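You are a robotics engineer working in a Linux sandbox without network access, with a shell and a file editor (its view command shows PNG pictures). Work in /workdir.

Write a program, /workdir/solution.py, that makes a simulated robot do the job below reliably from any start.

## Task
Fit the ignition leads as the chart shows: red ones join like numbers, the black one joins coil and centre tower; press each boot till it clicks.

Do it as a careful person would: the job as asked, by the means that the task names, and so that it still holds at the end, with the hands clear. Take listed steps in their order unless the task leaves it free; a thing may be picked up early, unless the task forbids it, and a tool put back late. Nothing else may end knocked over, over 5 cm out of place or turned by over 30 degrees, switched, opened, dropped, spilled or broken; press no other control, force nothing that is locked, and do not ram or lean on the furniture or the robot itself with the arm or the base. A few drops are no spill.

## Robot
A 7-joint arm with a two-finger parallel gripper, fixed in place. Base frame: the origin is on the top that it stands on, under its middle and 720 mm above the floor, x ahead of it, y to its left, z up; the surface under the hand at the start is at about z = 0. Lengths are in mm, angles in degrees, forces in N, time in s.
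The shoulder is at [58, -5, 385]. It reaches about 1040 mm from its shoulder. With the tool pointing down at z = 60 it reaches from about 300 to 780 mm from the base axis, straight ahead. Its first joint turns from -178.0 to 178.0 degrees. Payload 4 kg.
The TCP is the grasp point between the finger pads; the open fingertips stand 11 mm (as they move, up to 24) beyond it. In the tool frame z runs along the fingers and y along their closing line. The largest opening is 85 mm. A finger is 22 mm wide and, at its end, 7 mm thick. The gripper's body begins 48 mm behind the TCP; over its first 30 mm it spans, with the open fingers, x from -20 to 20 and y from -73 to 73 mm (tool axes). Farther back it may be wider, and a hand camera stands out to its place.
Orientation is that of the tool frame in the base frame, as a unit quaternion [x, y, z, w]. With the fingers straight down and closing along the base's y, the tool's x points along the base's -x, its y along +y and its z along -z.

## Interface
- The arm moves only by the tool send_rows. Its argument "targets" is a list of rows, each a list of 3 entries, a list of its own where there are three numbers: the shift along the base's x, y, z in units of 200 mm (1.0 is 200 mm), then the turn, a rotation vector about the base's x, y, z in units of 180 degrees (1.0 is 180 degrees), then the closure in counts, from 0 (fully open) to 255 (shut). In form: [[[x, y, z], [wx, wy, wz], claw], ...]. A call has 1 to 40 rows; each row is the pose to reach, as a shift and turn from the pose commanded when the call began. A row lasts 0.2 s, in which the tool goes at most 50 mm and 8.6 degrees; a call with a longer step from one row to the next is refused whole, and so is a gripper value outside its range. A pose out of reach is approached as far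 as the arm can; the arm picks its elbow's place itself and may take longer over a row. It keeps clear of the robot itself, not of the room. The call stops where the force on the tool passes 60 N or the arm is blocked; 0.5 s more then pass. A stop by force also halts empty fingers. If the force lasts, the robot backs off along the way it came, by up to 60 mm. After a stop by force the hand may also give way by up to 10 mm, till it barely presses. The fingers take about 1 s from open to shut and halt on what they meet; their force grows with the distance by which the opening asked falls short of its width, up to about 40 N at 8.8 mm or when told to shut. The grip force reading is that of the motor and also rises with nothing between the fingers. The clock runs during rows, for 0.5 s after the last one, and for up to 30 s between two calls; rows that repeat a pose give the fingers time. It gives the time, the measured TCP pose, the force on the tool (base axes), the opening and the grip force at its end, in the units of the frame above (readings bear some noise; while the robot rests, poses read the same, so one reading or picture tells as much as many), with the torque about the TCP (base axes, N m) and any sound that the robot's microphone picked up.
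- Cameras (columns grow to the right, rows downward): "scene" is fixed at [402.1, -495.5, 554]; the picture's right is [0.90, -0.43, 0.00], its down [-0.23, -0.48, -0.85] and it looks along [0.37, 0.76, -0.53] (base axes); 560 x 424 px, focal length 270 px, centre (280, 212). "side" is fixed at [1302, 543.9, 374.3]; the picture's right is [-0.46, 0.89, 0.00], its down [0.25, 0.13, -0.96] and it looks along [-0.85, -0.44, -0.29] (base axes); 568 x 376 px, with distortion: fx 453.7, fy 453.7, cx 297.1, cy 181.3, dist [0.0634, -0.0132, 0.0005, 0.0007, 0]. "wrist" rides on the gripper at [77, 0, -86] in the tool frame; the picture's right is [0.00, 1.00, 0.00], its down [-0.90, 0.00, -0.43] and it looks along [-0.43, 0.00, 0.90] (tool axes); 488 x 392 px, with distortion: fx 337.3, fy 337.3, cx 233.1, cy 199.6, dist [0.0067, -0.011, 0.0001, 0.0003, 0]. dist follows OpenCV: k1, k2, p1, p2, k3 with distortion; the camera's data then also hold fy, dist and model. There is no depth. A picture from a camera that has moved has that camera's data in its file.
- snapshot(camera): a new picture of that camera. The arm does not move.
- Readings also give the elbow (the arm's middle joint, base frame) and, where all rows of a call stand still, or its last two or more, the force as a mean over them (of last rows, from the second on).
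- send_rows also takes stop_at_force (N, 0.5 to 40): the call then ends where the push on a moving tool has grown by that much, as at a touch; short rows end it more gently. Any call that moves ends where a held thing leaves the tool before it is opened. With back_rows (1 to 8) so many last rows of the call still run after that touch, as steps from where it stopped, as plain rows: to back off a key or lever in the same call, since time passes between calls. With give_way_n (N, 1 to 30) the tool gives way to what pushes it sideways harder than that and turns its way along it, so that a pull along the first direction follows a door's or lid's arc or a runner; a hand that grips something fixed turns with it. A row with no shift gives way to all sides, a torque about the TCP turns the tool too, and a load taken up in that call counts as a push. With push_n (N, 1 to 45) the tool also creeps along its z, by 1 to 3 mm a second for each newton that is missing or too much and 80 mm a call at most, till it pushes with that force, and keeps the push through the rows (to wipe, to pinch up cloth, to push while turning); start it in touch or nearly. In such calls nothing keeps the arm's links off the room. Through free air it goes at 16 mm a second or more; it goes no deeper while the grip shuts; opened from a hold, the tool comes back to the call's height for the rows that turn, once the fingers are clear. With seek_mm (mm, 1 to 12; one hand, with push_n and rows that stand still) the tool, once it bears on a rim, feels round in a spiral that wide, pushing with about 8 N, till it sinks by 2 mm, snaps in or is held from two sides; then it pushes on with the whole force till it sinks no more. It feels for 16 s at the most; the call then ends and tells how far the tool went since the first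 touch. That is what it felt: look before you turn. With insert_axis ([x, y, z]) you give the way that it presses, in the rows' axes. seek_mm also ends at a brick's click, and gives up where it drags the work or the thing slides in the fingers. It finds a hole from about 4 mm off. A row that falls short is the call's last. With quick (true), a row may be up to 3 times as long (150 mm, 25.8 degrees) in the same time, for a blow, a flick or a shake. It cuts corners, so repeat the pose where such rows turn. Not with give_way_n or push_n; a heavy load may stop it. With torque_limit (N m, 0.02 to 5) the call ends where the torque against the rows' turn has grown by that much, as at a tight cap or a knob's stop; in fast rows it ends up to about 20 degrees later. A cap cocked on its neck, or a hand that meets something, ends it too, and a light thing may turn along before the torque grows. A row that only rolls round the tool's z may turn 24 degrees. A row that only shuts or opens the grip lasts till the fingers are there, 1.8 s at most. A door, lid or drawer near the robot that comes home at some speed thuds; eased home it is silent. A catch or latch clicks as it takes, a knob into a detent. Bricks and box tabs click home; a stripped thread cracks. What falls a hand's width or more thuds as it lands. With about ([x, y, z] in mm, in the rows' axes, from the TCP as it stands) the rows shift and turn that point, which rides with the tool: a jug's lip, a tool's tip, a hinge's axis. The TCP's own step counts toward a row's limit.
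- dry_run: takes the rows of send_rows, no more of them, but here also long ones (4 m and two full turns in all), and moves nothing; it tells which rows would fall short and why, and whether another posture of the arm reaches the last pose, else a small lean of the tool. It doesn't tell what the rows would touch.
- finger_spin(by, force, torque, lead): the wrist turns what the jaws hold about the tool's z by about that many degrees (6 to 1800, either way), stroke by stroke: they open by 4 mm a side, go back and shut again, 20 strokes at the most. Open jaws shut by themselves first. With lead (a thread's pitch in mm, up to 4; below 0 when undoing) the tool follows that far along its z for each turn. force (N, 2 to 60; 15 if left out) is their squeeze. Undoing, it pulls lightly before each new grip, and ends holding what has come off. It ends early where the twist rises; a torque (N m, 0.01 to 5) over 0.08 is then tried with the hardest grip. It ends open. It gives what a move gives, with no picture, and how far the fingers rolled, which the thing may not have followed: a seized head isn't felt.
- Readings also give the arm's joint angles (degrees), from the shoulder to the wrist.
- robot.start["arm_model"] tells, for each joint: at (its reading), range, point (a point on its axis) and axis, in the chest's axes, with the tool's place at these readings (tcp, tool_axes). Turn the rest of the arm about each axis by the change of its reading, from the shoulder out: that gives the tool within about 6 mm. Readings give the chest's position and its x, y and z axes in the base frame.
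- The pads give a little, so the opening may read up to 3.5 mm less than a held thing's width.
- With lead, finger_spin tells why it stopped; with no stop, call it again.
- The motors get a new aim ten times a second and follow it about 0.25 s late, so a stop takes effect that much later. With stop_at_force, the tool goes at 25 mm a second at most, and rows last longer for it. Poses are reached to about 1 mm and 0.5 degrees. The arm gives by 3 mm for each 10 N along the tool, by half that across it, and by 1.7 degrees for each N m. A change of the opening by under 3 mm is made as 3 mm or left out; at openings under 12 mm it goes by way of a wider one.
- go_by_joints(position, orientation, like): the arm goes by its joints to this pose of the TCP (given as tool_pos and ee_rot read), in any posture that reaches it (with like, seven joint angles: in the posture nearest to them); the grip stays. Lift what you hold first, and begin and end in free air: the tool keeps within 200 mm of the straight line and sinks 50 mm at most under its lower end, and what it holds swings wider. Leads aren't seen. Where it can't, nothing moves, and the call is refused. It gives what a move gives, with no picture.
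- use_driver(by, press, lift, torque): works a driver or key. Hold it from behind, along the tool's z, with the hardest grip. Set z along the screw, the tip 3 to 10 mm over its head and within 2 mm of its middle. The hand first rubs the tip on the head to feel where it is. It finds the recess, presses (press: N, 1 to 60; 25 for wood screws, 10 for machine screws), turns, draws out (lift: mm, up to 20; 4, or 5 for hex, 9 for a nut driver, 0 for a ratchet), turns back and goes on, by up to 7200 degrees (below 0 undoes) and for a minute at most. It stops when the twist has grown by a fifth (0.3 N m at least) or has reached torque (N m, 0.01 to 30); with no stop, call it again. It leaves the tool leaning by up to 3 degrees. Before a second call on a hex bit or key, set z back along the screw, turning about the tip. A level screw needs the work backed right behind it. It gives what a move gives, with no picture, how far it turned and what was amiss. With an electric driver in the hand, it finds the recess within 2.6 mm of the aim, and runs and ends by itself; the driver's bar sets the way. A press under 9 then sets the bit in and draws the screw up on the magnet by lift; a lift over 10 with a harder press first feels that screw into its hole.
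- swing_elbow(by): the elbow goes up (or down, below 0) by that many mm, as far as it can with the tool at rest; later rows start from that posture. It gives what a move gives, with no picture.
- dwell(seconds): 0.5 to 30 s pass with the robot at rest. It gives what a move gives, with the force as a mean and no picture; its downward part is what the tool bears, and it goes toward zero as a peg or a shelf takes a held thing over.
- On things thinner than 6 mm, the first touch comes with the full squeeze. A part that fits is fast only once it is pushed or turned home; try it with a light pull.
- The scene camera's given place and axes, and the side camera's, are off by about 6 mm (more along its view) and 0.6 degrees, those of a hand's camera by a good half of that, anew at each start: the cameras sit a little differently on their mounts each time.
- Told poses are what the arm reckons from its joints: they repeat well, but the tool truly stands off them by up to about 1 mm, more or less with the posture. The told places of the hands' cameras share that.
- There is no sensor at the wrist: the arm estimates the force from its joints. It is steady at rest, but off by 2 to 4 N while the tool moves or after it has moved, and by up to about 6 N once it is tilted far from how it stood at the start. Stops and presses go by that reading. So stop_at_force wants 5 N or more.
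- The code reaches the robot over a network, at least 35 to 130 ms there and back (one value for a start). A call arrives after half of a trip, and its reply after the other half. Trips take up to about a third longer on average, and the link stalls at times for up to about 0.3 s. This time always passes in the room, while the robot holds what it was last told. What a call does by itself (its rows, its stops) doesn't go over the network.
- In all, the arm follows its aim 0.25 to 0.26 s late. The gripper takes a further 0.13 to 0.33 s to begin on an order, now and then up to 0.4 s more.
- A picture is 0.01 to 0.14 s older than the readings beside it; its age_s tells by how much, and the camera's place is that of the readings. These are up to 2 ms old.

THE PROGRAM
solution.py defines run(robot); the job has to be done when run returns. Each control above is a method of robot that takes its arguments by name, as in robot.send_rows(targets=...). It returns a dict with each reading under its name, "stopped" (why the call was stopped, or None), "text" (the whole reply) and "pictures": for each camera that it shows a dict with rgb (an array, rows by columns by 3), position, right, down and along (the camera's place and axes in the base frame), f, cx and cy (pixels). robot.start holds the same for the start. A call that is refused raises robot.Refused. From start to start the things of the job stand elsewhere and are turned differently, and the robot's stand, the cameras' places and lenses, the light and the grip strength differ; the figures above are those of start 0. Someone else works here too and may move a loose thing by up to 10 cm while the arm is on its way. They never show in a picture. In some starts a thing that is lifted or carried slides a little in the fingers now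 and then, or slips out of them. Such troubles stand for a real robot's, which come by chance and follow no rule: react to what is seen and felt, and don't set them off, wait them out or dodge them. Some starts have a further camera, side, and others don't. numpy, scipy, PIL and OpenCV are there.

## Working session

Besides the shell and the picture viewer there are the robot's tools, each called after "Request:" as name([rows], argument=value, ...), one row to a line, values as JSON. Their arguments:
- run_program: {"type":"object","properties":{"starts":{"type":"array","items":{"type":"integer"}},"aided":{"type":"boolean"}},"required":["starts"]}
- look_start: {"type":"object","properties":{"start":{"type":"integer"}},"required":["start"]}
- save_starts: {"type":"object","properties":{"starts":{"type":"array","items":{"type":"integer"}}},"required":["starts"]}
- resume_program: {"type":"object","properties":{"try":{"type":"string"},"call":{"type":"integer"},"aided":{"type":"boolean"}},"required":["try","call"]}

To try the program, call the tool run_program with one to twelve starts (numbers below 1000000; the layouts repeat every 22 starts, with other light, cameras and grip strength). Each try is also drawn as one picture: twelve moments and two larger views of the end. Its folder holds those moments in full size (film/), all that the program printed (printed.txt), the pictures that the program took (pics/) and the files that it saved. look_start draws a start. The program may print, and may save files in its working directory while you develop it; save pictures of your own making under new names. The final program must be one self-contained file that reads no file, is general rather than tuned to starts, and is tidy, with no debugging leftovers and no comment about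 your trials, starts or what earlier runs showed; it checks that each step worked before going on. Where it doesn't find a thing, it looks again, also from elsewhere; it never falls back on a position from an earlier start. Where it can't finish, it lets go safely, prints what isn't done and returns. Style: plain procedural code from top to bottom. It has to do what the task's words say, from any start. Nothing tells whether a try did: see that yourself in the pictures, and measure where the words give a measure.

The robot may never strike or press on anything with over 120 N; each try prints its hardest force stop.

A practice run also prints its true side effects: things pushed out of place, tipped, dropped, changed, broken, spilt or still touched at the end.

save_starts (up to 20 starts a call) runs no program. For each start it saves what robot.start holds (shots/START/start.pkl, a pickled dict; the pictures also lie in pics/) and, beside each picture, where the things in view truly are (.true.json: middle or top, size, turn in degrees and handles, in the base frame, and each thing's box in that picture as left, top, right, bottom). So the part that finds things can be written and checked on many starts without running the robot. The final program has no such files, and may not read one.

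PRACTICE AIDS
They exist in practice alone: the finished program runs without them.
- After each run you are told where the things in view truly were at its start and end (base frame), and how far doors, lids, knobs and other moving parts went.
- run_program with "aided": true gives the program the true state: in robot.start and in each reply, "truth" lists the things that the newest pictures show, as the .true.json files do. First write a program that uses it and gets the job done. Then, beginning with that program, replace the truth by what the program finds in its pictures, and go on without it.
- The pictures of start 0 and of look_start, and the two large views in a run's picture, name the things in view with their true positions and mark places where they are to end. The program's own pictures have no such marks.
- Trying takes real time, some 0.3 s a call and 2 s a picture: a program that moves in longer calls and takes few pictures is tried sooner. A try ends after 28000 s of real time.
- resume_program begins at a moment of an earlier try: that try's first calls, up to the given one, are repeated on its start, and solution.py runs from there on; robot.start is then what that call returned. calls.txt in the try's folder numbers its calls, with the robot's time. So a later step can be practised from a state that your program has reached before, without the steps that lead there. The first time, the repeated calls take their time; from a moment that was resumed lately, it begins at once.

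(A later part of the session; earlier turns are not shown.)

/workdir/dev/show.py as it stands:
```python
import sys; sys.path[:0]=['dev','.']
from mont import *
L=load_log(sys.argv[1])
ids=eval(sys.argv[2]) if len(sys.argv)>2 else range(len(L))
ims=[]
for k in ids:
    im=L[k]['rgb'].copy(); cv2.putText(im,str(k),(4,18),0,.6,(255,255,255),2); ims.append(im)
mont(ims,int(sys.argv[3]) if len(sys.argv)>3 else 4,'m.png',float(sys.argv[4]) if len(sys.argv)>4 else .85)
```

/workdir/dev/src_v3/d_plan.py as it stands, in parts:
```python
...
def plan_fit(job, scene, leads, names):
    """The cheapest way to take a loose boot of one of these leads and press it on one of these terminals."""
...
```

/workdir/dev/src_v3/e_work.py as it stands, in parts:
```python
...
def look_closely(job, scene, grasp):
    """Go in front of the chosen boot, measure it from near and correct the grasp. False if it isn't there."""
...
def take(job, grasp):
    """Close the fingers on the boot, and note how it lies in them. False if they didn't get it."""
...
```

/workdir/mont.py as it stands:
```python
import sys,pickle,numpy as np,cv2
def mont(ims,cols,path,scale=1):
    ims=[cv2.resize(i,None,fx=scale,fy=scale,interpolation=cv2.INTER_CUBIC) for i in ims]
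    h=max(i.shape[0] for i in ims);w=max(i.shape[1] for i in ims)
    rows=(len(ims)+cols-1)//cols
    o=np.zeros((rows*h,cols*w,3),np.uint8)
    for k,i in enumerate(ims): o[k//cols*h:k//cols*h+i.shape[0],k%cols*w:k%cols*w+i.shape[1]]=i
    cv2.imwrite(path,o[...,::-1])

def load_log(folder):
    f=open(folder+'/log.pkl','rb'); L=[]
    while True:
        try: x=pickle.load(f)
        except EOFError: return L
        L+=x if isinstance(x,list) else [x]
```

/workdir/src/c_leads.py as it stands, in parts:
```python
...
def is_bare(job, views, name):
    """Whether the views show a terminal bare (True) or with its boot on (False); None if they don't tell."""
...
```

Request:
run_program(starts=[3,5,8,9,13,14,16,17,18,21,0], aided=true)

```text
start 3: the program ran to its end; ended at 629 s after 428 calls; force stops 0; side effects: none; picture: runs/017_start3/film.png
truly, at the start (base frame, mm): red ignition lead middle [658.0, 162.0, 4.0]; red lead boot middle [475.0, -11.0, 8.0], turned 134.0 degrees; red lead boot middle [841.0, 335.0, 8.0], turned 133.0 degrees; red ignition lead middle [518.0, 106.0, 4.0]; red lead boot middle [328.0, -60.0, 8.0], turned 130.0 degrees; red lead boot middle [705.0, 275.0, 8.0], turned 132.0 degrees; red ignition lead middle [570.0, 181.0, 8.0]; red lead boot middle [462.0, -44.0, 22.0], turned 165.0 degrees; red lead boot middle [717.0, 384.0, 8.0], turned 140.0 degrees; red ignition lead middle [444.0, 144.0, 8.0]; red lead boot middle [291.0, -56.0, 10.0], turned 133.0 degrees; red lead boot middle [599.0, 342.0, 9.0], turned -39.0 degrees; black ignition lead middle [551.0, 276.0, 5.0]; black lead boot middle [443.0, 162.0, 8.0], turned 137.0 degrees; black lead boot middle [660.0, 390.0, 8.0], turned 137.0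 degrees
truly, at the end (base frame, mm): red ignition lead middle [376.0, 271.0, 236.0]; red lead boot middle [331.0, 198.0, 99.0], turned 148.0 degrees; red lead boot middle [436.0, 337.0, 119.0], turned -81.0 degrees; red ignition lead middle [386.0, 240.0, 221.0]; red lead boot middle [280.0, 147.0, 99.0], turned -114.0 degrees; red lead boot middle [502.0, 336.0, 119.0], turned -33.0 degrees; red ignition lead middle [418.0, 314.0, 237.0]; red lead boot middle [382.0, 249.0, 100.0], turned 160.0 degrees; red lead boot middle [469.0, 370.0, 119.0], turned -127.0 degrees; red ignition lead middle [346.0, 199.0, 215.0]; red lead boot middle [229.0, 97.0, 99.0], turned -123.0 degrees; red lead boot middle [469.0, 304.0, 119.0], turned -165.0 degrees; black ignition lead middle [518.0, 393.0, 209.0]; black lead boot middle [572.0, 439.0, 135.0], turned -170.0 degrees; black lead boot middle [469.0, 337.0, 127.0], turned -30.0 degrees
All five leads are fitted.
fitted 10 misses 0 time 628.7

start 5: the program ran to its end; ended at 712 s after 454 calls; force stops 0; side effects: none; picture: runs/017_start5/film.png
truly, at the start (base frame, mm): red ignition lead middle [596.0, 169.0, 8.0]; red lead boot middle [359.0, 100.0, 10.0], turned 91.0 degrees; red lead boot middle [794.0, 312.0, 8.0], turned 141.0 degrees; red ignition lead middle [551.0, 78.0, 4.0]; red lead boot middle [437.0, -142.0, -2.0], turned 144.0 degrees; red lead boot middle [711.0, 271.0, 8.0], turned 135.0 degrees; red ignition lead middle [583.0, 185.0, 4.0]; red lead boot middle [402.0, 10.0, 8.0], turned 134.0 degrees; red lead boot middle [765.0, 360.0, 8.0], turned 134.0 degrees; red ignition lead middle [447.0, 87.0, 4.0]; red lead boot middle [284.0, -105.0, 8.0], turned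 140.0 degrees; red lead boot middle [609.0, 280.0, 8.0], turned 140.0 degrees; black ignition lead middle [564.0, 263.0, 5.0]; black lead boot middle [447.0, 159.0, 8.0], turned 132.0 degrees; black lead boot middle [681.0, 368.0, 8.0], turned 132.0 degrees; lead chart middle [322.0, 513.0, 133.0], turned 44.0 degrees
truly, at the end (base frame, mm): red ignition lead middle [416.0, 316.0, 237.0]; red lead boot middle [382.0, 249.0, 100.0], turned 147.0 degrees; red lead boot middle [469.0, 370.0, 119.0], turned -159.0 degrees; red ignition lead middle [376.0, 276.0, 237.0]; red lead boot middle [331.0, 198.0, 101.0], turned 112.0 degrees; red lead boot middle [436.0, 337.0, 119.0], turned -97.0 degrees; red ignition lead middle [344.0, 204.0, 216.0]; red lead boot middle [229.0, 96.0, 101.0], turned 157.0 degrees; red lead boot middle [469.0, 304.0, 119.0], turned -90.0 degrees; red ignition lead middle [388.0, 247.0, 221.0]; red lead boot middle [280.0, 147.0, 100.0], turned 158.0 degrees; red lead boot middle [503.0, 337.0, 119.0], turned -125.0 degrees; black ignition lead middle [519.0, 393.0, 209.0]; black lead boot middle [572.0, 439.0, 135.0], turned -174.0 degrees; black lead boot middle [469.0, 337.0, 127.0], turned -31.0 degrees
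All five leads are fitted.
fitted 10 misses 1 time 711.9

start 8: the program ran to its end; ended at 762 s after 492 calls; force stops 0; side effects: none; picture: runs/017_start8/film.png
truly, at the start (base frame, mm): red ignition lead middle [512.0, -160.0, 4.0]; red lead boot middle [695.0, -332.0, 8.0], turned -133.0 degrees; red lead boot middle [328.0, 12.0, 8.0], turned -133.0 degrees; red ignition lead middle [582.0, -277.0, 4.0]; red lead boot middle [761.0, -455.0, 8.0], turned -135.0 degrees; red lead boot middle [403.0, -100.0, 8.0], turned -135.0 degrees; red ignition lead middle [392.0, -160.0, 4.0]; red lead boot middle [572.0, -337.0, 8.0], turned -134.0 degrees; red lead boot middle [212.0, 16.0, 8.0], turned -135.0 degrees; red ignition lead middle [504.0, -287.0, 4.0]; red lead boot middle [684.0, -464.0, 8.0], turned -134.0 degrees; red lead boot middle [324.0, -111.0, 8.0], turned -134.0 degrees; black ignition lead middle [359.0, -235.0, 5.0]; black lead boot middle [469.0, -347.0, 8.0], turned -136.0 degrees; black lead boot middle [250.0, -122.0, 8.0], turned -136.0 degrees
truly, at the end (base frame, mm): red ignition lead middle [322.0, -361.0, 237.0]; red lead boot middle [387.0, -396.0, 99.0], turned -123.0 degrees; red lead boot middle [267.0, -308.0, 119.0], turned -16.0 degrees; red ignition lead middle [391.0, -391.0, 221.0]; red lead boot middle [489.0, -498.0, 99.0], turned -113.0 degrees; red lead boot middle [300.0, -276.0, 119.0], turned -3.0 degrees; red ignition lead middle [434.0, -433.0, 215.0]; red lead boot middle [540.0, -549.0, 99.0], turned -102.0 degrees; red lead boot middle [333.0, -309.0, 119.0], turned -3.0 degrees; red ignition lead middle [365.0, -402.0, 236.0]; red lead boot middle [438.0, -447.0, 99.0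], turned -111.0 degrees; red lead boot middle [300.0, -342.0, 119.0], turned -39.0 degrees; black ignition lead middle [248.0, -258.0, 210.0]; black lead boot middle [299.0, -308.0, 127.0], turned -130.0 degrees; black lead boot middle [198.0, -205.0, 135.0], turned 146.0 degrees
All five leads are fitted.
fitted 10 misses 2 time 762.0

start 9: the program ran to its end; ended at 685 s after 464 calls; force stops 0; side effects: none; picture: runs/017_start9/film.png
truly, at the start (base frame, mm): red ignition lead middle [65.0, 575.0, 4.0]; red lead boot middle [239.0, 757.0, 8.0], turned -44.0 degrees; red lead boot middle [-109.0, 393.0, 8.0], turned -44.0 degrees; red ignition lead middle [169.0, 618.0, 4.0]; red lead boot middle [333.0, 809.0, 8.0], turned -41.0 degrees; red lead boot middle [5.0, 427.0, 8.0], turned -41.0 degrees; red ignition lead middle [156.0, 533.0, 4.0]; red lead boot middle [322.0, 723.0, 8.0], turned -41.0 degrees; red lead boot middle [-9.0, 343.0, 8.0], turned -41.0 degrees; red ignition lead middle [226.0, 577.0, 4.0]; red lead boot middle [393.0, 767.0, 8.0], turned -41.0 degrees; red lead boot middle [60.0, 388.0, 8.0], turned -41.0 degrees; black ignition lead middle [138.0, 412.0, 5.0]; black lead boot middle [244.0, 528.0, 8.0], turned -42.0 degrees; black lead boot middle [32.0, 296.0, 8.0], turned -42.0 degrees; lead chart middle [459.0, 312.0, 133.0], turned -129.0 degrees
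truly, at the end (base frame, mm): red ignition lead middle [343.0, 513.0, 209.0]; red lead boot middle [238.0, 403.0, 119.0], turned -33.0 degrees; red lead boot middle [478.0, 611.0, 99.0], turned 114.0 degrees; red ignition lead middle [329.0, 437.0, 236.0]; red lead boot middle [376.0, 509.0, 99.0], turned -12.0 degrees; red lead boot middle [271.0, 371.0, 119.0], turned 20.0 degrees; red ignition lead middle [322.0, 461.0, 222.0]; red lead boot middle [427.0, 560.0, 99.0], turned -48.0 degrees; red lead boot middle [205.0, 371.0, 119.0], turned 131.0 degrees; red ignition lead middle [292.0, 395.0, 238.0]; red lead boot middle [325.0, 458.0, 99.0], turned -33.0 degrees; red lead boot middle [238.0, 338.0, 119.0], turned 128.0 degrees; black ignition lead middle [188.0, 321.0, 210.0]; black lead boot middle [135.0, 268.0, 136.0], turned 48.0 degrees; black lead boot middle [238.0, 370.0, 127.0], turned 169.0 degrees
All five leads are fitted.
fitted 10 misses 1 time 685.3

start 13: the program ran to its end; ended at 665 s after 432 calls; force stops 0; side effects: none; picture: runs/017_start13/film.png
truly, at the start (base frame, mm): red ignition lead middle [545.0, 243.0, 4.0]; red lead boot middle [797.0, 243.0, 8.0], turned -90.0 degrees; red lead boot middle [293.0, 244.0, 8.0], turned -90.0 degrees; red ignition lead middle [555.0, 203.0, 4.0]; red lead boot middle [807.0, 203.0, 8.0], turned -90.0 degrees; red lead boot middle [303.0, 203.0, 8.0], turned -90.0 degrees; red ignition lead middle [467.0, 173.0, 4.0]; red lead boot middle [720.0, 169.0, 8.0], turned -91.0 degrees; red lead boot middle [215.0, 176.0, 8.0], turned -91.0 degrees; red ignition lead middle [587.0, 151.0, 4.0]; red lead boot middle [839.0, 159.0, 8.0], turned -88.0 degrees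; red lead boot middle [335.0, 143.0, 8.0], turned -88.0 degrees; black ignition lead middle [379.0, 118.0, 5.0]; black lead boot middle [536.0, 102.0, 8.0], turned -96.0 degrees; black lead boot middle [223.0, 133.0, 8.0], turned -96.0 degrees; lead chart middle [497.0, -204.0, 133.0], turned 177.0 degrees
truly, at the end (base frame, mm): red ignition lead middle [540.0, -30.0, 236.0]; red lead boot middle [626.0, -6.0, 99.0], turned -113.0 degrees; red lead boot middle [453.0, -30.0, 119.0], turned 53.0 degrees; red ignition lead middle [480.0, -32.0, 237.0]; red lead boot middle [554.0, -6.0, 100.0], turned -77.0 degrees; red lead boot middle [406.0, -30.0, 119.0], turned 30.0 degrees; red ignition lead middle [613.0, 0.0, 215.0]; red lead boot middle [770.0, -6.0, 99.0], turned -58.0 degrees; red lead boot middle [453.0, 17.0, 119.0], turned 44.0 degrees; red ignition lead middle [553.0, -1.0, 221.0]; red lead boot middle [698.0, -6.0, 99.0], turned -68.0 degrees; red lead boot middle [407.0, 17.0, 119.0], turned 39.0 degrees; black ignition lead middle [359.0, -9.0, 211.0]; black lead boot middle [430.0, -6.0, 127.0], turned -46.0 degrees; black lead boot middle [285.0, -5.0, 135.0], turned 128.0 degrees
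All five leads are fitted.
fitted 10 misses 0 time 664.7

start 14: the program ran to its end; ended at 622 s after 435 calls; force stops 0; side effects: none; picture: runs/017_start14/film.png
truly, at the start (base frame, mm): red ignition lead middle [595.0, 135.0, 4.0]; red lead boot middle [429.0, -55.0, 8.0], turned 139.0 degrees; red lead boot middle [763.0, 323.0, 8.0], turned 138.0 degrees; red ignition lead middle [498.0, 88.0, 4.0]; red lead boot middle [317.0, -87.0, 8.0], turned 133.0 degrees; red lead boot middle [666.0, 275.0, 8.0], turned 142.0 degrees; red ignition lead middle [566.0, 211.0, 4.0]; red lead boot middle [395.0, 25.0, 8.0], turned 137.0 degrees; red lead boot middle [736.0, 397.0, 8.0], turned 137.0 degrees; red ignition lead middle [456.0, 152.0, 4.0]; red lead boot middle [270.0, -18.0, 8.0], turned 132.0 degrees; red lead boot middle [643.0, 321.0, 8.0], turned 132.0 degrees; black ignition lead middle [562.0, 287.0, 5.0]; black lead boot middle [451.0, 175.0, 8.0], turned 135.0 degrees; black lead boot middle [673.0, 398.0, 8.0], turned 135.0 degrees; lead chart middle [337.0, 509.0, 133.0], turned 38.0 degrees
truly, at the end (base frame, mm): red ignition lead middle [386.0, 247.0, 221.0]; red lead boot middle [280.0, 147.0, 99.0], turned 137.0 degrees; red lead boot middle [502.0, 337.0, 119.0], turned -99.0 degrees; red ignition lead middle [417.0, 315.0, 238.0]; red lead boot middle [382.0, 249.0, 100.0], turned 148.0 degrees; red lead boot middle [469.0, 370.0, 119.0], turned -127.0 degrees; red ignition lead middle [344.0, 201.0, 215.0]; red lead boot middle [229.0, 97.0, 100.0], turned -137.0 degrees; red lead boot middle [469.0, 304.0, 119.0], turned -22.0 degrees; red ignition lead middle [377.0, 271.0, 236.0]; red lead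 boot middle [331.0, 198.0, 99.0], turned 158.0 degrees; red lead boot middle [436.0, 337.0, 119.0], turned -111.0 degrees; black ignition lead middle [519.0, 398.0, 208.0]; black lead boot middle [572.0, 439.0, 135.0], turned -172.0 degrees; black lead boot middle [470.0, 337.0, 127.0], turned -41.0 degrees
All five leads are fitted.
fitted 10 misses 0 time 621.9

start 16: the program ran to its end; ended at 648 s after 434 calls; force stops 0; side effects: none; picture: runs/017_start16/film.png
truly, at the start (base frame, mm): red ignition lead middle [623.0, 133.0, 4.0]; red lead boot middle [446.0, -47.0, 8.0], turned 135.0 degrees; red lead boot middle [799.0, 313.0, 8.0], turned 135.0 degrees; red ignition lead middle [553.0, 93.0, 4.0]; red lead boot middle [378.0, -88.0, 8.0], turned 136.0 degrees; red lead boot middle [727.0, 275.0, 8.0], turned 136.0 degrees; red ignition lead middle [572.0, 189.0, 4.0]; red lead boot middle [395.0, 9.0, 8.0], turned 136.0 degrees; red lead boot middle [748.0, 369.0, 8.0], turned 136.0 degrees; red ignition lead middle [442.0, 134.0, 4.0]; red lead boot middle [257.0, -36.0, 8.0], turned 132.0 degrees; red lead boot middle [628.0, 305.0, 8.0], turned 132.0 degrees; black ignition lead middle [560.0, 283.0, 5.0]; black lead boot middle [451.0, 169.0, 8.0], turned 137.0 degrees; black lead boot middle [668.0, 397.0, 8.0], turned 136.0 degrees; lead chart middle [349.0, 479.0, 133.0], turned 45.0 degrees
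truly, at the end (base frame, mm): red ignition lead middle [377.0, 273.0, 236.0]; red lead boot middle [331.0, 198.0, 99.0], turned 128.0 degrees; red lead boot middle [436.0, 337.0, 119.0], turned -127.0 degrees; red ignition lead middle [418.0, 315.0, 237.0]; red lead boot middle [382.0, 249.0, 99.0], turned 148.0 degrees; red lead boot middle [469.0, 370.0, 119.0], turned -105.0 degrees; red ignition lead middle [386.0, 247.0, 222.0]; red lead boot middle [280.0, 147.0, 100.0], turned 147.0 degrees; red lead boot middle [502.0, 337.0, 119.0], turned -86.0 degrees; red ignition lead middle [345.0, 204.0, 216.0]; red lead boot middle [229.0, 97.0, 101.0], turned 157.0 degrees; red lead boot middle [469.0, 304.0, 119.0], turned -88.0 degrees; black ignition lead middle [519.0, 393.0, 209.0]; black lead boot middle [572.0, 439.0, 135.0], turned -161.0 degrees; black lead boot middle [469.0, 337.0, 127.0], turned -30.0 degrees
All five leads are fitted.
fitted 10 misses 0 time 648.2

start 17: the program ran to its end; ended at 688 s after 436 calls; force stops 0; side effects: none; picture: runs/017_start17/film.png
truly, at the start (base frame, mm): red ignition lead middle [448.0, -118.0, 4.0]; red lead boot middle [608.0, -312.0, 8.0], turned -139.0 degrees; red lead boot middle [305.0, 89.0, 8.0], turned -148.0 degrees; red ignition lead middle [655.0, -201.0, 7.0]; red lead boot middle [855.0, -354.0, 8.0], turned -130.0 degrees; red lead boot middle [452.0, -52.0, 10.0], turned -136.0 degrees; red ignition lead middle [536.0, -99.0, 4.0]; red lead boot middle [720.0, -269.0, 8.0], turned -126.0 degrees; red lead boot middle [372.0, 92.0, 8.0], turned -141.0 degrees; red ignition lead middle [552.0, -173.0, 6.0]; red lead boot middle [729.0, -352.0, 9.0], turned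 -140.0 degrees; red lead boot middle [375.0, 7.0, 9.0], turned 44.0 degrees; black ignition lead middle [388.0, -102.0, 5.0]; black lead boot middle [502.0, -211.0, 8.0], turned -134.0 degrees; black lead boot middle [275.0, 7.0, 8.0], turned -134.0 degrees
truly, at the end (base frame, mm): red ignition lead middle [391.0, -291.0, 237.0]; red lead boot middle [458.0, -325.0, 99.0], turned -113.0 degrees; red lead boot middle [337.0, -238.0, 119.0], turned -34.0 degrees; red ignition lead middle [461.0, -321.0, 221.0]; red lead boot middle [560.0, -427.0, 99.0], turned -103.0 degrees; red lead boot middle [370.0, -205.0, 120.0], turned -22.0 degrees; red ignition lead middle [504.0, -362.0, 215.0]; red lead boot middle [611.0, -478.0, 99.0], turned -93.0 degrees; red lead boot middle [403.0, -238.0, 119.0], turned -2.0 degrees; red ignition lead middle [442.0, -329.0, 236.0]; red lead boot middle [509.0, -377.0, 99.0], turned -23.0 degrees; red lead boot middle [370.0, -271.0, 119.0], turned -127.0 degrees; black ignition lead middle [303.0, -190.0, 206.0]; black lead boot middle [370.0, -238.0, 127.0], turned -66.0 degrees; black lead boot middle [268.0, -135.0, 135.0], turned 18.0 degrees
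All five leads are fitted.
fitted 10 misses 0 time 687.9

start 18: the program ran to its end; ended at 859 s after 561 calls; force stops 0; side effects: none; picture: runs/017_start18/film.png
truly, at the start (base frame, mm): red ignition lead middle [603.0, -102.0, 4.0]; red lead boot middle [783.0, -278.0, 8.0], turned -134.0 degrees; red lead boot middle [423.0, 74.0, 8.0], turned -134.0 degrees; red ignition lead middle [629.0, -193.0, 4.0]; red lead boot middle [812.0, -367.0, 8.0], turned -134.0 degrees; red lead boot middle [447.0, -20.0, 8.0], turned -134.0 degrees; red ignition lead middle [475.0, -158.0, 4.0]; red lead boot middle [636.0, -352.0, 8.0], turned -140.0 degrees; red lead boot middle [322.0, 42.0, 8.0], turned -143.0 degrees; red ignition lead middle [549.0, -216.0, 8.0]; red lead boot middle [738.0, -382.0, 8.0], turned -133.0 degrees; red lead boot middle [345.0, -71.0, 23.0], turned -110.0 degrees; black ignition lead middle [431.0, -162.0, 5.0]; black lead boot middle [546.0, -269.0, 8.0], turned -133.0 degrees; black lead boot middle [316.0, -55.0, 8.0], turned -133.0 degrees; lead chart middle [336.0, -466.0, 133.0], turned 134.0 degrees
truly, at the end (base frame, mm): red ignition lead middle [391.0, -290.0, 237.0]; red lead boot middle [458.0, -325.0, 99.0], turned -123.0 degrees; red lead boot middle [337.0, -238.0, 119.0], turned -17.0 degrees; red ignition lead middle [434.0, -331.0, 236.0]; red lead boot middle [509.0, -376.0, 99.0], turned -112.0 degrees; red lead boot middle [370.0, -271.0, 119.0], turned -39.0 degrees; red ignition lead middle [504.0, -361.0, 214.0]; red lead boot middle [611.0, -478.0, 99.0], turned -92.0 degrees; red lead boot middle [403.0, -238.0, 119.0], turned -8.0 degrees; red ignition lead middle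 [462.0, -322.0, 222.0]; red lead boot middle [560.0, -427.0, 99.0], turned -92.0 degrees; red lead boot middle [371.0, -205.0, 120.0], turned 21.0 degrees; black ignition lead middle [318.0, -187.0, 210.0]; black lead boot middle [268.0, -135.0, 135.0], turned -3.0 degrees; black lead boot middle [370.0, -238.0, 127.0], turned 23.0 degrees
All five leads are fitted.
fitted 10 misses 4 time 859.4

start 21: the program ran to its end; ended at 844 s after 548 calls; force stops 0; side effects: none; picture: runs/017_start21/film.png
truly, at the start (base frame, mm): red ignition lead middle [484.0, 276.0, 9.0]; red lead boot middle [272.0, 141.0, 9.0], turned 125.0 degrees; red lead boot middle [711.0, 385.0, 8.0], turned -66.0 degrees; red ignition lead middle [452.0, 133.0, 4.0]; red lead boot middle [287.0, -58.0, 8.0], turned 139.0 degrees; red lead boot middle [624.0, 316.0, 8.0], turned 133.0 degrees; red ignition lead middle [519.0, 273.0, 4.0]; red lead boot middle [346.0, 90.0, 8.0], turned 132.0 degrees; red lead boot middle [692.0, 455.0, 8.0], turned 131.0 degrees; red ignition lead middle [367.0, 211.0, 4.0]; red lead boot middle [178.0, 44.0, 8.0], turned 131.0 degrees; red lead boot middle [559.0, 375.0, 8.0], turned 130.0 degrees; black ignition lead middle [509.0, 365.0, 5.0]; black lead boot middle [393.0, 259.0, 8.0], turned 132.0 degrees; black lead boot middle [625.0, 470.0, 8.0], turned 132.0 degrees
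truly, at the end (base frame, mm): red ignition lead middle [275.0, 271.0, 217.0]; red lead boot middle [159.0, 167.0, 101.0], turned -13.0 degrees; red lead boot middle [398.0, 375.0, 119.0], turned 41.0 degrees; red ignition lead middle [343.0, 387.0, 237.0]; red lead boot middle [310.0, 319.0, 99.0], turned 138.0 degrees; red lead boot middle [399.0, 441.0, 120.0], turned -108.0 degrees; red ignition lead middle [302.0, 346.0, 236.0]; red lead boot middle [259.0, 269.0, 99.0], turned 158.0 degrees; red lead boot middle [366.0, 407.0, 119.0], turned -125.0 degrees; red ignition lead middle [315.0, 317.0, 222.0]; red lead boot middle [209.0, 218.0, 100.0], turned 147.0 degrees; red lead boot middle [431.0, 408.0, 119.0], turned -78.0 degrees; black ignition lead middle [448.0, 461.0, 210.0]; black lead boot middle [501.0, 510.0, 135.0], turned 180.0 degrees; black lead boot middle [399.0, 408.0, 127.0], turned -21.0 degrees
All five leads are fitted.
fitted 10 misses 4 time 844.3

start 0: the program ran to its end; ended at 659 s after 432 calls; force stops 0; side effects: none; picture: runs/017_start0/film.png
truly, at the start (base frame, mm): red ignition lead middle [631.0, 135.0, 4.0]; red lead boot middle [459.0, -50.0, 8.0], turned 137.0 degrees; red lead boot middle [802.0, 319.0, 8.0], turned 137.0 degrees; red ignition lead middle [544.0, 94.0, 4.0]; red lead boot middle [370.0, -88.0, 8.0], turned 136.0 degrees; red lead boot middle [719.0, 276.0, 8.0], turned 136.0 degrees; red ignition lead middle [596.0, 233.0, 4.0]; red lead boot middle [427.0, 45.0, 8.0], turned 138.0 degrees; red lead boot middle [765.0, 420.0, 8.0], turned 138.0 degrees; red ignition lead middle [438.0, 142.0, 4.0]; red lead boot middle [245.0, -20.0, 8.0], turned 130.0 degrees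; red lead boot middle [630.0, 305.0, 8.0], turned 130.0 degrees; black ignition lead middle [559.0, 271.0, 5.0]; black lead boot middle [439.0, 169.0, 8.0], turned 130.0 degrees; black lead boot middle [678.0, 372.0, 8.0], turned 130.0 degrees
truly, at the end (base frame, mm): red ignition lead middle [417.0, 318.0, 237.0]; red lead boot middle [382.0, 249.0, 101.0], turned 147.0 degrees; red lead boot middle [469.0, 370.0, 119.0], turned -166.0 degrees; red ignition lead middle [385.0, 248.0, 223.0]; red lead boot middle [280.0, 147.0, 100.0], turned 82.0 degrees; red lead boot middle [502.0, 337.0, 119.0], turned -44.0 degrees; red ignition lead middle [377.0, 272.0, 236.0]; red lead boot middle [331.0, 198.0, 99.0], turned 168.0 degrees; red lead boot middle [436.0, 337.0, 119.0], turned -120.0 degrees; red ignition lead middle [344.0, 203.0, 217.0]; red lead boot middle [229.0, 96.0, 100.0], turned 102.0 degrees; red lead boot middle [469.0, 304.0, 119.0], turned -44.0 degrees; black ignition lead middle [519.0, 387.0, 210.0]; black lead boot middle [572.0, 439.0, 135.0], turned -122.0 degrees; black lead boot middle [469.0, 337.0, 127.0], turned -31.0 degrees
All five leads are fitted.
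fitted 10 misses 0 time 658.5
```

```bash
cd /workdir && cat > dev/iss.sh <<'E'
#!/bin/sh
for d in runs/$1_start*; do echo "== $d $(tail -1 $d/printed.txt)"; grep -E " ! |take.*False|look_closely.*False|beside|stuck|draw_aside|is_bare.*True|plan_fit.*None|cost [0-9]{3}|cost [4-9][0-9]\." $d/dev.txt | sed 's/; the commanded pose is now the measured one//; s/out of reach, approached as far as the arm can: //; s/(1 is at the shoulder)//; s/, cpu [0-9.]*//' | cut -c1-${2:-200}; done
E
chmod +x dev/iss.sh; dev/iss.sh 017
```

```text
== runs/017_start0 fitted 10 misses 0 time 658.5
== runs/017_start13 fitted 10 misses 0 time 664.7
 468.7   ! None ['row 4 (row 4: joint 4 at its end ; short by 24.0 mm and 0.0 degrees)'] [-1.2  0.  -1. ] [ 26.2  86.8  49.5   2.3  -6.6 107.8  73.4] [-297.6 -101.7  188.5]
 591.5   ! None ['row 3 (row 3: joint 4 at its end ; short by 25.0 mm and 0.0 degrees)'] [-2.2 -1.4 -1.5] [24.7 88.3 43.   2.2  1.  98.8 80.4] [-342.9  -90.7  169.4]
== runs/017_start14 fitted 10 misses 0 time 621.9
== runs/017_start16 fitted 10 misses 0 time 648.2
== runs/017_start17 fitted 10 misses 0 time 687.9
 123.8 draw_aside [pic 21] [0.6 0.8 0. ]
 489.5   ! None ['row 3 (row 3: joint 4 at its end ; short by 18.0 mm and 0.0 degrees)'] [1.6 0.4 1.7] [-10.5  92.1  62.3   2.1 -10.7 106.2  73.7] [-271.5 -103.4  161.8]
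 616.5   ! None ['row 3 (row 3: joint 4 at its end ; short by 7.0 mm and 0.0 degrees)'] [0.  0.2 0.7] [-15.2  87.3  41.2   1.9   3.4  96.5  84.9] [-331.2 -102.1  183.5]
== runs/017_start18 fitted 10 misses 4 time 859.4
 199.8   ! None ['row 3 (row 3: joint 4 at its end ; short by 7.0 mm and 0.0 degrees)'] [-0.8 -0.2  0.9] [ -9.5  91.7  60.2   2.4 -11.3 114.5  66.9] [-222.6 -107.4  167.2]
 292.1   ! stopped in row 2: the force on the tool changed by as much as was asked; the commanded pose now lies on the row's line, as far along as the tool got [] [ 0.1 -1.7  2.7] [  9.7  80.   18.5  
 292.1 take [pic 44] False w 30.4 miss [ 11.5  -0.4 -17.5] held [ 5.5 -0.  34.8] 55.2
 332.9   ! stopped in row 4: the force on the tool changed by as much as was asked; the commanded pose now lies on the row's line, as far along as the tool got [] [-0.8 -1.6  0.5] [ -2.9  62.2  37.9 1
 337.1 draw_aside [pic 51] [-0.1  1.   0. ]
 338.1   ! stopped in row 2: the force on the tool changed by as much as was asked; the commanded pose now lies on the row's line, as far along as the tool got [] [-2.2  2.1  0.5] [ -6.   61.4  36.9 1
 338.1 take [pic 51] False w 20.8 miss [ 1.2 -0.5 -5.5] held [ 5.5 -0.  34.8] 55.2
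 360.1 plan_fit [pic 55] centre tower mouth [-170.  -79.    8.] slant 25 roll 12 depth 4.5 open 30 head 110 trail -145 e0 long 0 grasp 39.5 cost 50.7
 393.6   ! stopped in row 4: the force on the tool changed by as much as was asked; the commanded pose now lies on the row's line, as far along as the tool got [] [-2.  -0.3  1.6] [ -0.7  60.6  27.1 1
 397.9 draw_aside [pic 61] [-0. -1. -0.]
 399.0   ! stopped in row 3: the force on the tool changed by as much as was asked; the commanded pose now lies on the row's line, as far along as the tool got [] [-2.3  0.3  2.7] [  2.4  61.   28.5 1
 399.0 take [pic 61] False w 20.4 miss [ 4.3  3.  -9.1] held [ 5.5 -0.  34.8] 55.2
 448.4   ! stopped in row 4: the force on the tool changed by as much as was asked; the commanded pose now lies on the row's line, as far along as the tool got [] [-1.1 -0.3  0. ] [-42.8  69.5 -22.3  
 452.3   ! stopped in row 4: the force on the tool changed by as much as was asked; the commanded pose now lies on the row's line, as far along as the tool got [] [-0.5 -1.4 -1. ] [-43.4  69.3 -22.2  
 452.3 draw_aside [pic 70] [0.1 1.  0. ]
 529.5 look_closely [pic 81] False score 0.85 moved [0. 0. 0.] open 30 err [-8.9 12.2 18.4] tilt 37 true 43
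 788.2   ! None ['row 4 (row 4: joint 4 at its end ; short by 22.0 mm and 0.0 degrees)'] [-1.2 -0.4 -0.7] [-19.1  83.   42.1   2.2  -6.9  96.6  89.4] [-337.5  -92.9  202.4]
== runs/017_start21 fitted 10 misses 4 time 844.3
  57.3   ! stopped in row 4: the force on the tool changed by as much as was asked; the commanded pose now lies on the row's line, as far along as the tool got [] [0.4 2.1 3. ] [  60.2   75.5   41.4  
  61.6 draw_aside [pic 13] [ 0.2  1.  -0. ]
  62.6 take [pic 13] False w 20.4 miss [ 2.3 -0.6 -3.4] held 0.0 0.0
 393.4 take [pic 58] False w 7.2 miss [-0.   0.3  0. ] held [16.6 -0.  28.5] 25.3
 440.2   ! stopped in row 6: the held thing left the tool [] [-1.6  2.4 -0.9] [ 27.7  57.   16.7  84.9 -43.   82.4 -60.7] [-96.1 -84.9 156.4]
 566.2 take [pic 83] False w 19.9 miss [-0.2 -0.7 -0.4] held [ 9.6  0.  33.9] 45.3
== runs/017_start3 fitted 10 misses 0 time 628.7
== runs/017_start5 fitted 10 misses 1 time 711.9
 507.2   ! stopped in row 5: the held thing left the tool [] [ 0.4 -1.1  0.5] [ 21.4  54.8   5.8  80.6 -33.1  39.    1.6] [  63.5 -151.6  110.4]
== runs/017_start8 fitted 10 misses 2 time 762.0
 506.0   ! stopped in row 2: the held thing left the tool [] [-1.8  0.6 -1.4] [ -9.2  60.8  34.4  98.6 -89.6  20.   62.2] [-214.5 -172.    56.4]
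 692.0   ! None ['row 2 (row 2: joint 4 at its end ; short by 7.0 mm and 0.0 degrees)'] [-1.  -3.1 -3.8] [-23.6  88.8  46.9   2.3  -2.1  96.3  83. ] [-340.5  -87.9  164.4]
== runs/017_start9 fitted 10 misses 1 time 685.3
 115.5 take [pic 21] False w 0.0 miss [ 0.6 -0.2 -0.3] held [12.   0.  31.6] 35.1
 404.8 press [pic 61] beside 1.8:1,0,12
 485.8   ! None ['row 4 (row 4: joint 4 at its end ; short by 7.0 mm and 0.0 degrees)'] [-0.4  0.4  2. ] [ 83.2  87.6 -41.7   1.1  85.2 104.1  77.6] [-263.5 -114.2  199.3]
```

```bash
cd /workdir && export OMP_NUM_THREADS=1 OPENBLAS_NUM_THREADS=1 && awk '$1>265 && $1<560 || /^        /' runs/017_start18/dev.txt | sed -n '/read_scene.*scene 4/,/scene 12/p' | grep -v is_bare | sed 's/; the commanded pose.*got//; s/the force on the tool changed by as much as was asked/FORCE/' | cut -c1-190 | head -75; python dev/show.py runs/017_start18 "[40,41,43,44,46,50,51,60,61,69,70,81]" 4 0.85
```

```text
 272.9 read_scene [pic 41, cpu 1.6] scene 4 high 868
        red -6  0.96 [ 257. -167.    8.] z0.00 |  0.95 [-293. -105.    8.] z0.00
        red 17  0.95 [-387. -158.    8.] z0.00 |  0.81 [162. -93.  23.] z0.04
        black 69  0.88 [-171. -103.    8.] z0.00 |  0.80 [188. -89.   7.] z-0.59
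 272.9 plan_fit [pic 41, cpu 0.4] centre tower mouth [188. -89.   7.] slant 35 roll -37 depth 6.5 open 30 head 110 trail -165 e0 long 0 grasp 20.4 cost 25.4
 287.2 look_closely [pic 44, cpu 0.3] True score 0.85 moved [-2.6  2.7  1.6] open 30 err [0.3 0.1 0.5] tilt 90 true 90
 292.1   ! stopped in row 2: FORCE [] [ 0.1 -1.7  2.7] [  9.7  80.   18.5  75.8  -8.7  86.9 129.8] [ 164.6 -122.3   32.2]
 292.1 take [pic 44, cpu 0.0] False w 30.4 miss [ 11.5  -0.4 -17.5] held [ 5.5 -0.  34.8] 55.2
 297.4 put_back [pic 44, cpu 0.0] 
 314.1 read_scene [pic 48, cpu 2.6] scene 5 high 828
        red -6  0.97 [ 257. -168.    8.] z0.00 |  0.94 [-293. -105.    8.] z0.00
        red 19  0.94 [-387. -158.    8.] z0.00 |  0.80 [163. -93.  23.] z0.04
        black 34  0.89 [-171. -103.    8.] z0.00 |  0.87 [190. -89.   8.] z-0.35
 314.1 plan_fit [pic 48, cpu 0.5] centre tower mouth [-171. -103.    8.] slant 15 roll 0 depth 6.5 open 30 head 120 trail -165 e1 long 0 grasp 25.8 cost 35.4
 329.7 look_closely [pic 51, cpu 0.3] True score 0.72 moved [ 0.9  1.1 -0. ] open 30 err [0.4 1.6 0.5] tilt 90 true 90
 332.9   ! stopped in row 4: FORCE [] [-0.8 -1.6  0.5] [ -2.9  62.2  37.9 101.2 -77.6  27.9  50.3] [-144.3 -103.4   31.6]
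 337.1 draw_aside [pic 51, cpu 0.0] [-0.1  1.   0. ]
 338.1   ! stopped in row 2: FORCE [] [-2.2  2.1  0.5] [ -6.   61.4  36.9 102.3 -78.9  27.4  54.7] [-145.2  -81.2   32.7]
 338.1 take [pic 51, cpu 0.0] False w 20.8 miss [ 1.2 -0.5 -5.5] held [ 5.5 -0.  34.8] 55.2
 344.0 put_back [pic 51, cpu 0.0] 
 360.1 read_scene [pic 55, cpu 2.6] scene 6 high 836
        red -7  0.97 [ 251. -167.    8.] z0.00 |  0.95 [-295. -105.    8.] z0.00
        red 21  0.94 [-387. -158.    8.] z0.00 |  0.81 [162. -93.  25.] z0.12
        black 188  0.83 [-170.  -79.    8.] z0.00 |  0.53 [158. -92.  31.] z0.68
 360.1 plan_fit [pic 55, cpu 0.5] centre tower mouth [-170.  -79.    8.] slant 25 roll 12 depth 4.5 open 30 head 110 trail -145 e0 long 0 grasp 39.5 cost 50.7
 373.3 read_scene [pic 58, cpu 3.5] scene 7 high 749
        red -7  0.97 [ 251. -167.    8.] z0.00 |  0.96 [-296. -105.    8.] z0.00
        red 18  0.94 [-388. -158.    8.] z0.00 |  0.80 [162. -93.  25.] z0.12
        black 138  0.85 [-170.  -79.    8.] z0.00 |  0.48 [186. -90.  17.] z0.80
 373.3 plan_fit [pic 58, cpu 0.5] centre tower mouth [-170.  -79.    8.] slant 25 roll 12 depth 4.5 open 30 head 110 trail -145 e0 long 0 grasp 23.5 cost 34.9
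 389.4 look_closely [pic 61, cpu 0.4] True score 0.77 moved [ 0.1 -0.4 -0. ] open 23 err [-0.9  0.6  0.5] tilt 90 true 90
 393.6   ! stopped in row 4: FORCE [] [-2.  -0.3  1.6] [ -0.7  60.6  27.1 105.1   0.3   2.7 -33. ] [-145.1  -86.3   36. ]
 397.9 draw_aside [pic 61, cpu 0.0] [-0. -1. -0.]
 399.0   ! stopped in row 3: FORCE [] [-2.3  0.3  2.7] [  2.4  61.   28.5 103.3  -0.8   5.4 -34.2] [-145.8 -105.1   39.5]
 399.0 take [pic 61, cpu 0.0] False w 20.4 miss [ 4.3  3.  -9.1] held [ 5.5 -0.  34.8] 55.2
 402.3 put_back [pic 61, cpu 0.0] 
 415.6 read_scene [pic 65, cpu 2.7] scene 8 high 840
        red -6  0.97 [ 251. -167.    8.] z0.00 |  0.94 [-297. -103.    8.] z0.00
        red 11  0.92 [-387. -158.    8.] z0.00 |  0.88 [ 164. -116.    8.] z0.00
        black 20  0.91 [-171.  -88.    8.] z0.00 |  0.85 [192. -97.   8.] z0.00
 415.6 plan_fit [pic 65, cpu 0.5] centre tower mouth [-171.  -88.    8.] slant 25 roll 12 depth 4.5 open 30 head 110 trail -145 e0 long 0 grasp 27.4 cost 37.9
 428.5 read_scene [pic 68, cpu 4.4] scene 9 high 776
        red -6  0.97 [ 251. -167.    8.] z0.00 |  0.95 [-297. -103.    8.] z0.00
        red 8  0.93 [-388. -158.    8.] z0.00 |  0.88 [ 164. -116.    8.] z0.00
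        black 19  0.91 [-171.  -88.    8.] z0.00 |  0.86 [192. -97.   8.] z0.00
 428.5 plan_fit [pic 68, cpu 0.6] centre tower mouth [192. -97.   8.] slant 45 roll -0 depth 6.5 open 23 head 90 trail -165 e0 long 0 grasp 27.8 cost 30.8
 443.1 look_closely [pic 70, cpu 0.3] True score 0.80 moved [ 0.2  0.7 -0. ] open 23 err [-0.3 -0.4  0.5] tilt 90 true 90
 448.4   ! stopped in row 4: FORCE [] [-1.1 -0.3  0. ] [-42.8  69.5 -22.3  98.7   6.4  57.4 152.5] [163.3 -96.3  32.9]
 452.3   ! stopped in row 4: FORCE [] [-0.5 -1.4 -1. ] [-43.4  69.3 -22.2  99.    6.9  57.5 152.7] [163.2 -89.7  33.9]
 452.3 draw_aside [pic 70, cpu 0.0] [0.1 1.  0. ]
 454.9 take [pic 70, cpu 0.0] True w 16.8 miss [ 1.4 -0.2  1. ] held [ 7.2  0.  33.6] 45.5
 470.2   above [pic 71]  w 16.8 true-model centre [ 0.3 -0.3 -0.2] tilt 1
 479.7 press [pic 71, cpu 0.0] home 3.2:0,0,-1 6.6:0,-1,0 9.4:-1,-2,3 12.9:-1,-2,3 14.5:-1,0,10 18.9:-1,0,10*
 497.3 read_scene [pic 75, cpu 3.0] scene 10 high 1525
        red -5  0.96 [ 251. -167.    8.] z0.00 |  0.94 [-297. -102.    8.] z0.00
        red 1  0.94 [ 163. -116.    8.] z0.00 |  0.93 [-389. -159.    8.] z0.00
        black -362 centre tower 0.80 [  0.   0. 102.] z-1.00 |  0.88 [-213.  -13.  110.] z-0.81
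 497.3 plan_fit [pic 75, cpu 0.4] coil mouth [-213.  -13.  110.] slant 45 roll 14 depth 6.5 open 30 head 80 trail 180 e0 long 0 grasp 1.8 cost 13.2
 512.6 read_scene [pic 78, cpu 3.8] scene 11 high 1869
        red -1  0.96 [ 251. -167.    8.] z0.00 |  0.94 [-298. -102.    8.] z0.00
        red -1  0.94 [ 163. -116.    8.] z0.00 |  0.94 [-389. -159.    8.] z0.00
        black -359 centre tower 0.80 [  0.   0. 102.] z-1.00 |  0.85 [-212.  -15.  110.] z-0.80
 512.6 plan_fit [pic 78, cpu 0.2] coil mouth [-212.  -15.  110.] slant 45 roll 7 depth 6.5 open 30 head 100 trail 180 e0 long 0 grasp 0.2 cost 1.6
 529.5 look_closely [pic 81, cpu 0.4] False score 0.85 moved [0. 0. 0.] open 30 err [-8.9 12.2 18.4] tilt 37 true 43
 532.5 put_back [pic 81, cpu 0.0] 
 544.5 read_scene [pic 85, cpu 3.2] scene 12 high 1916
```

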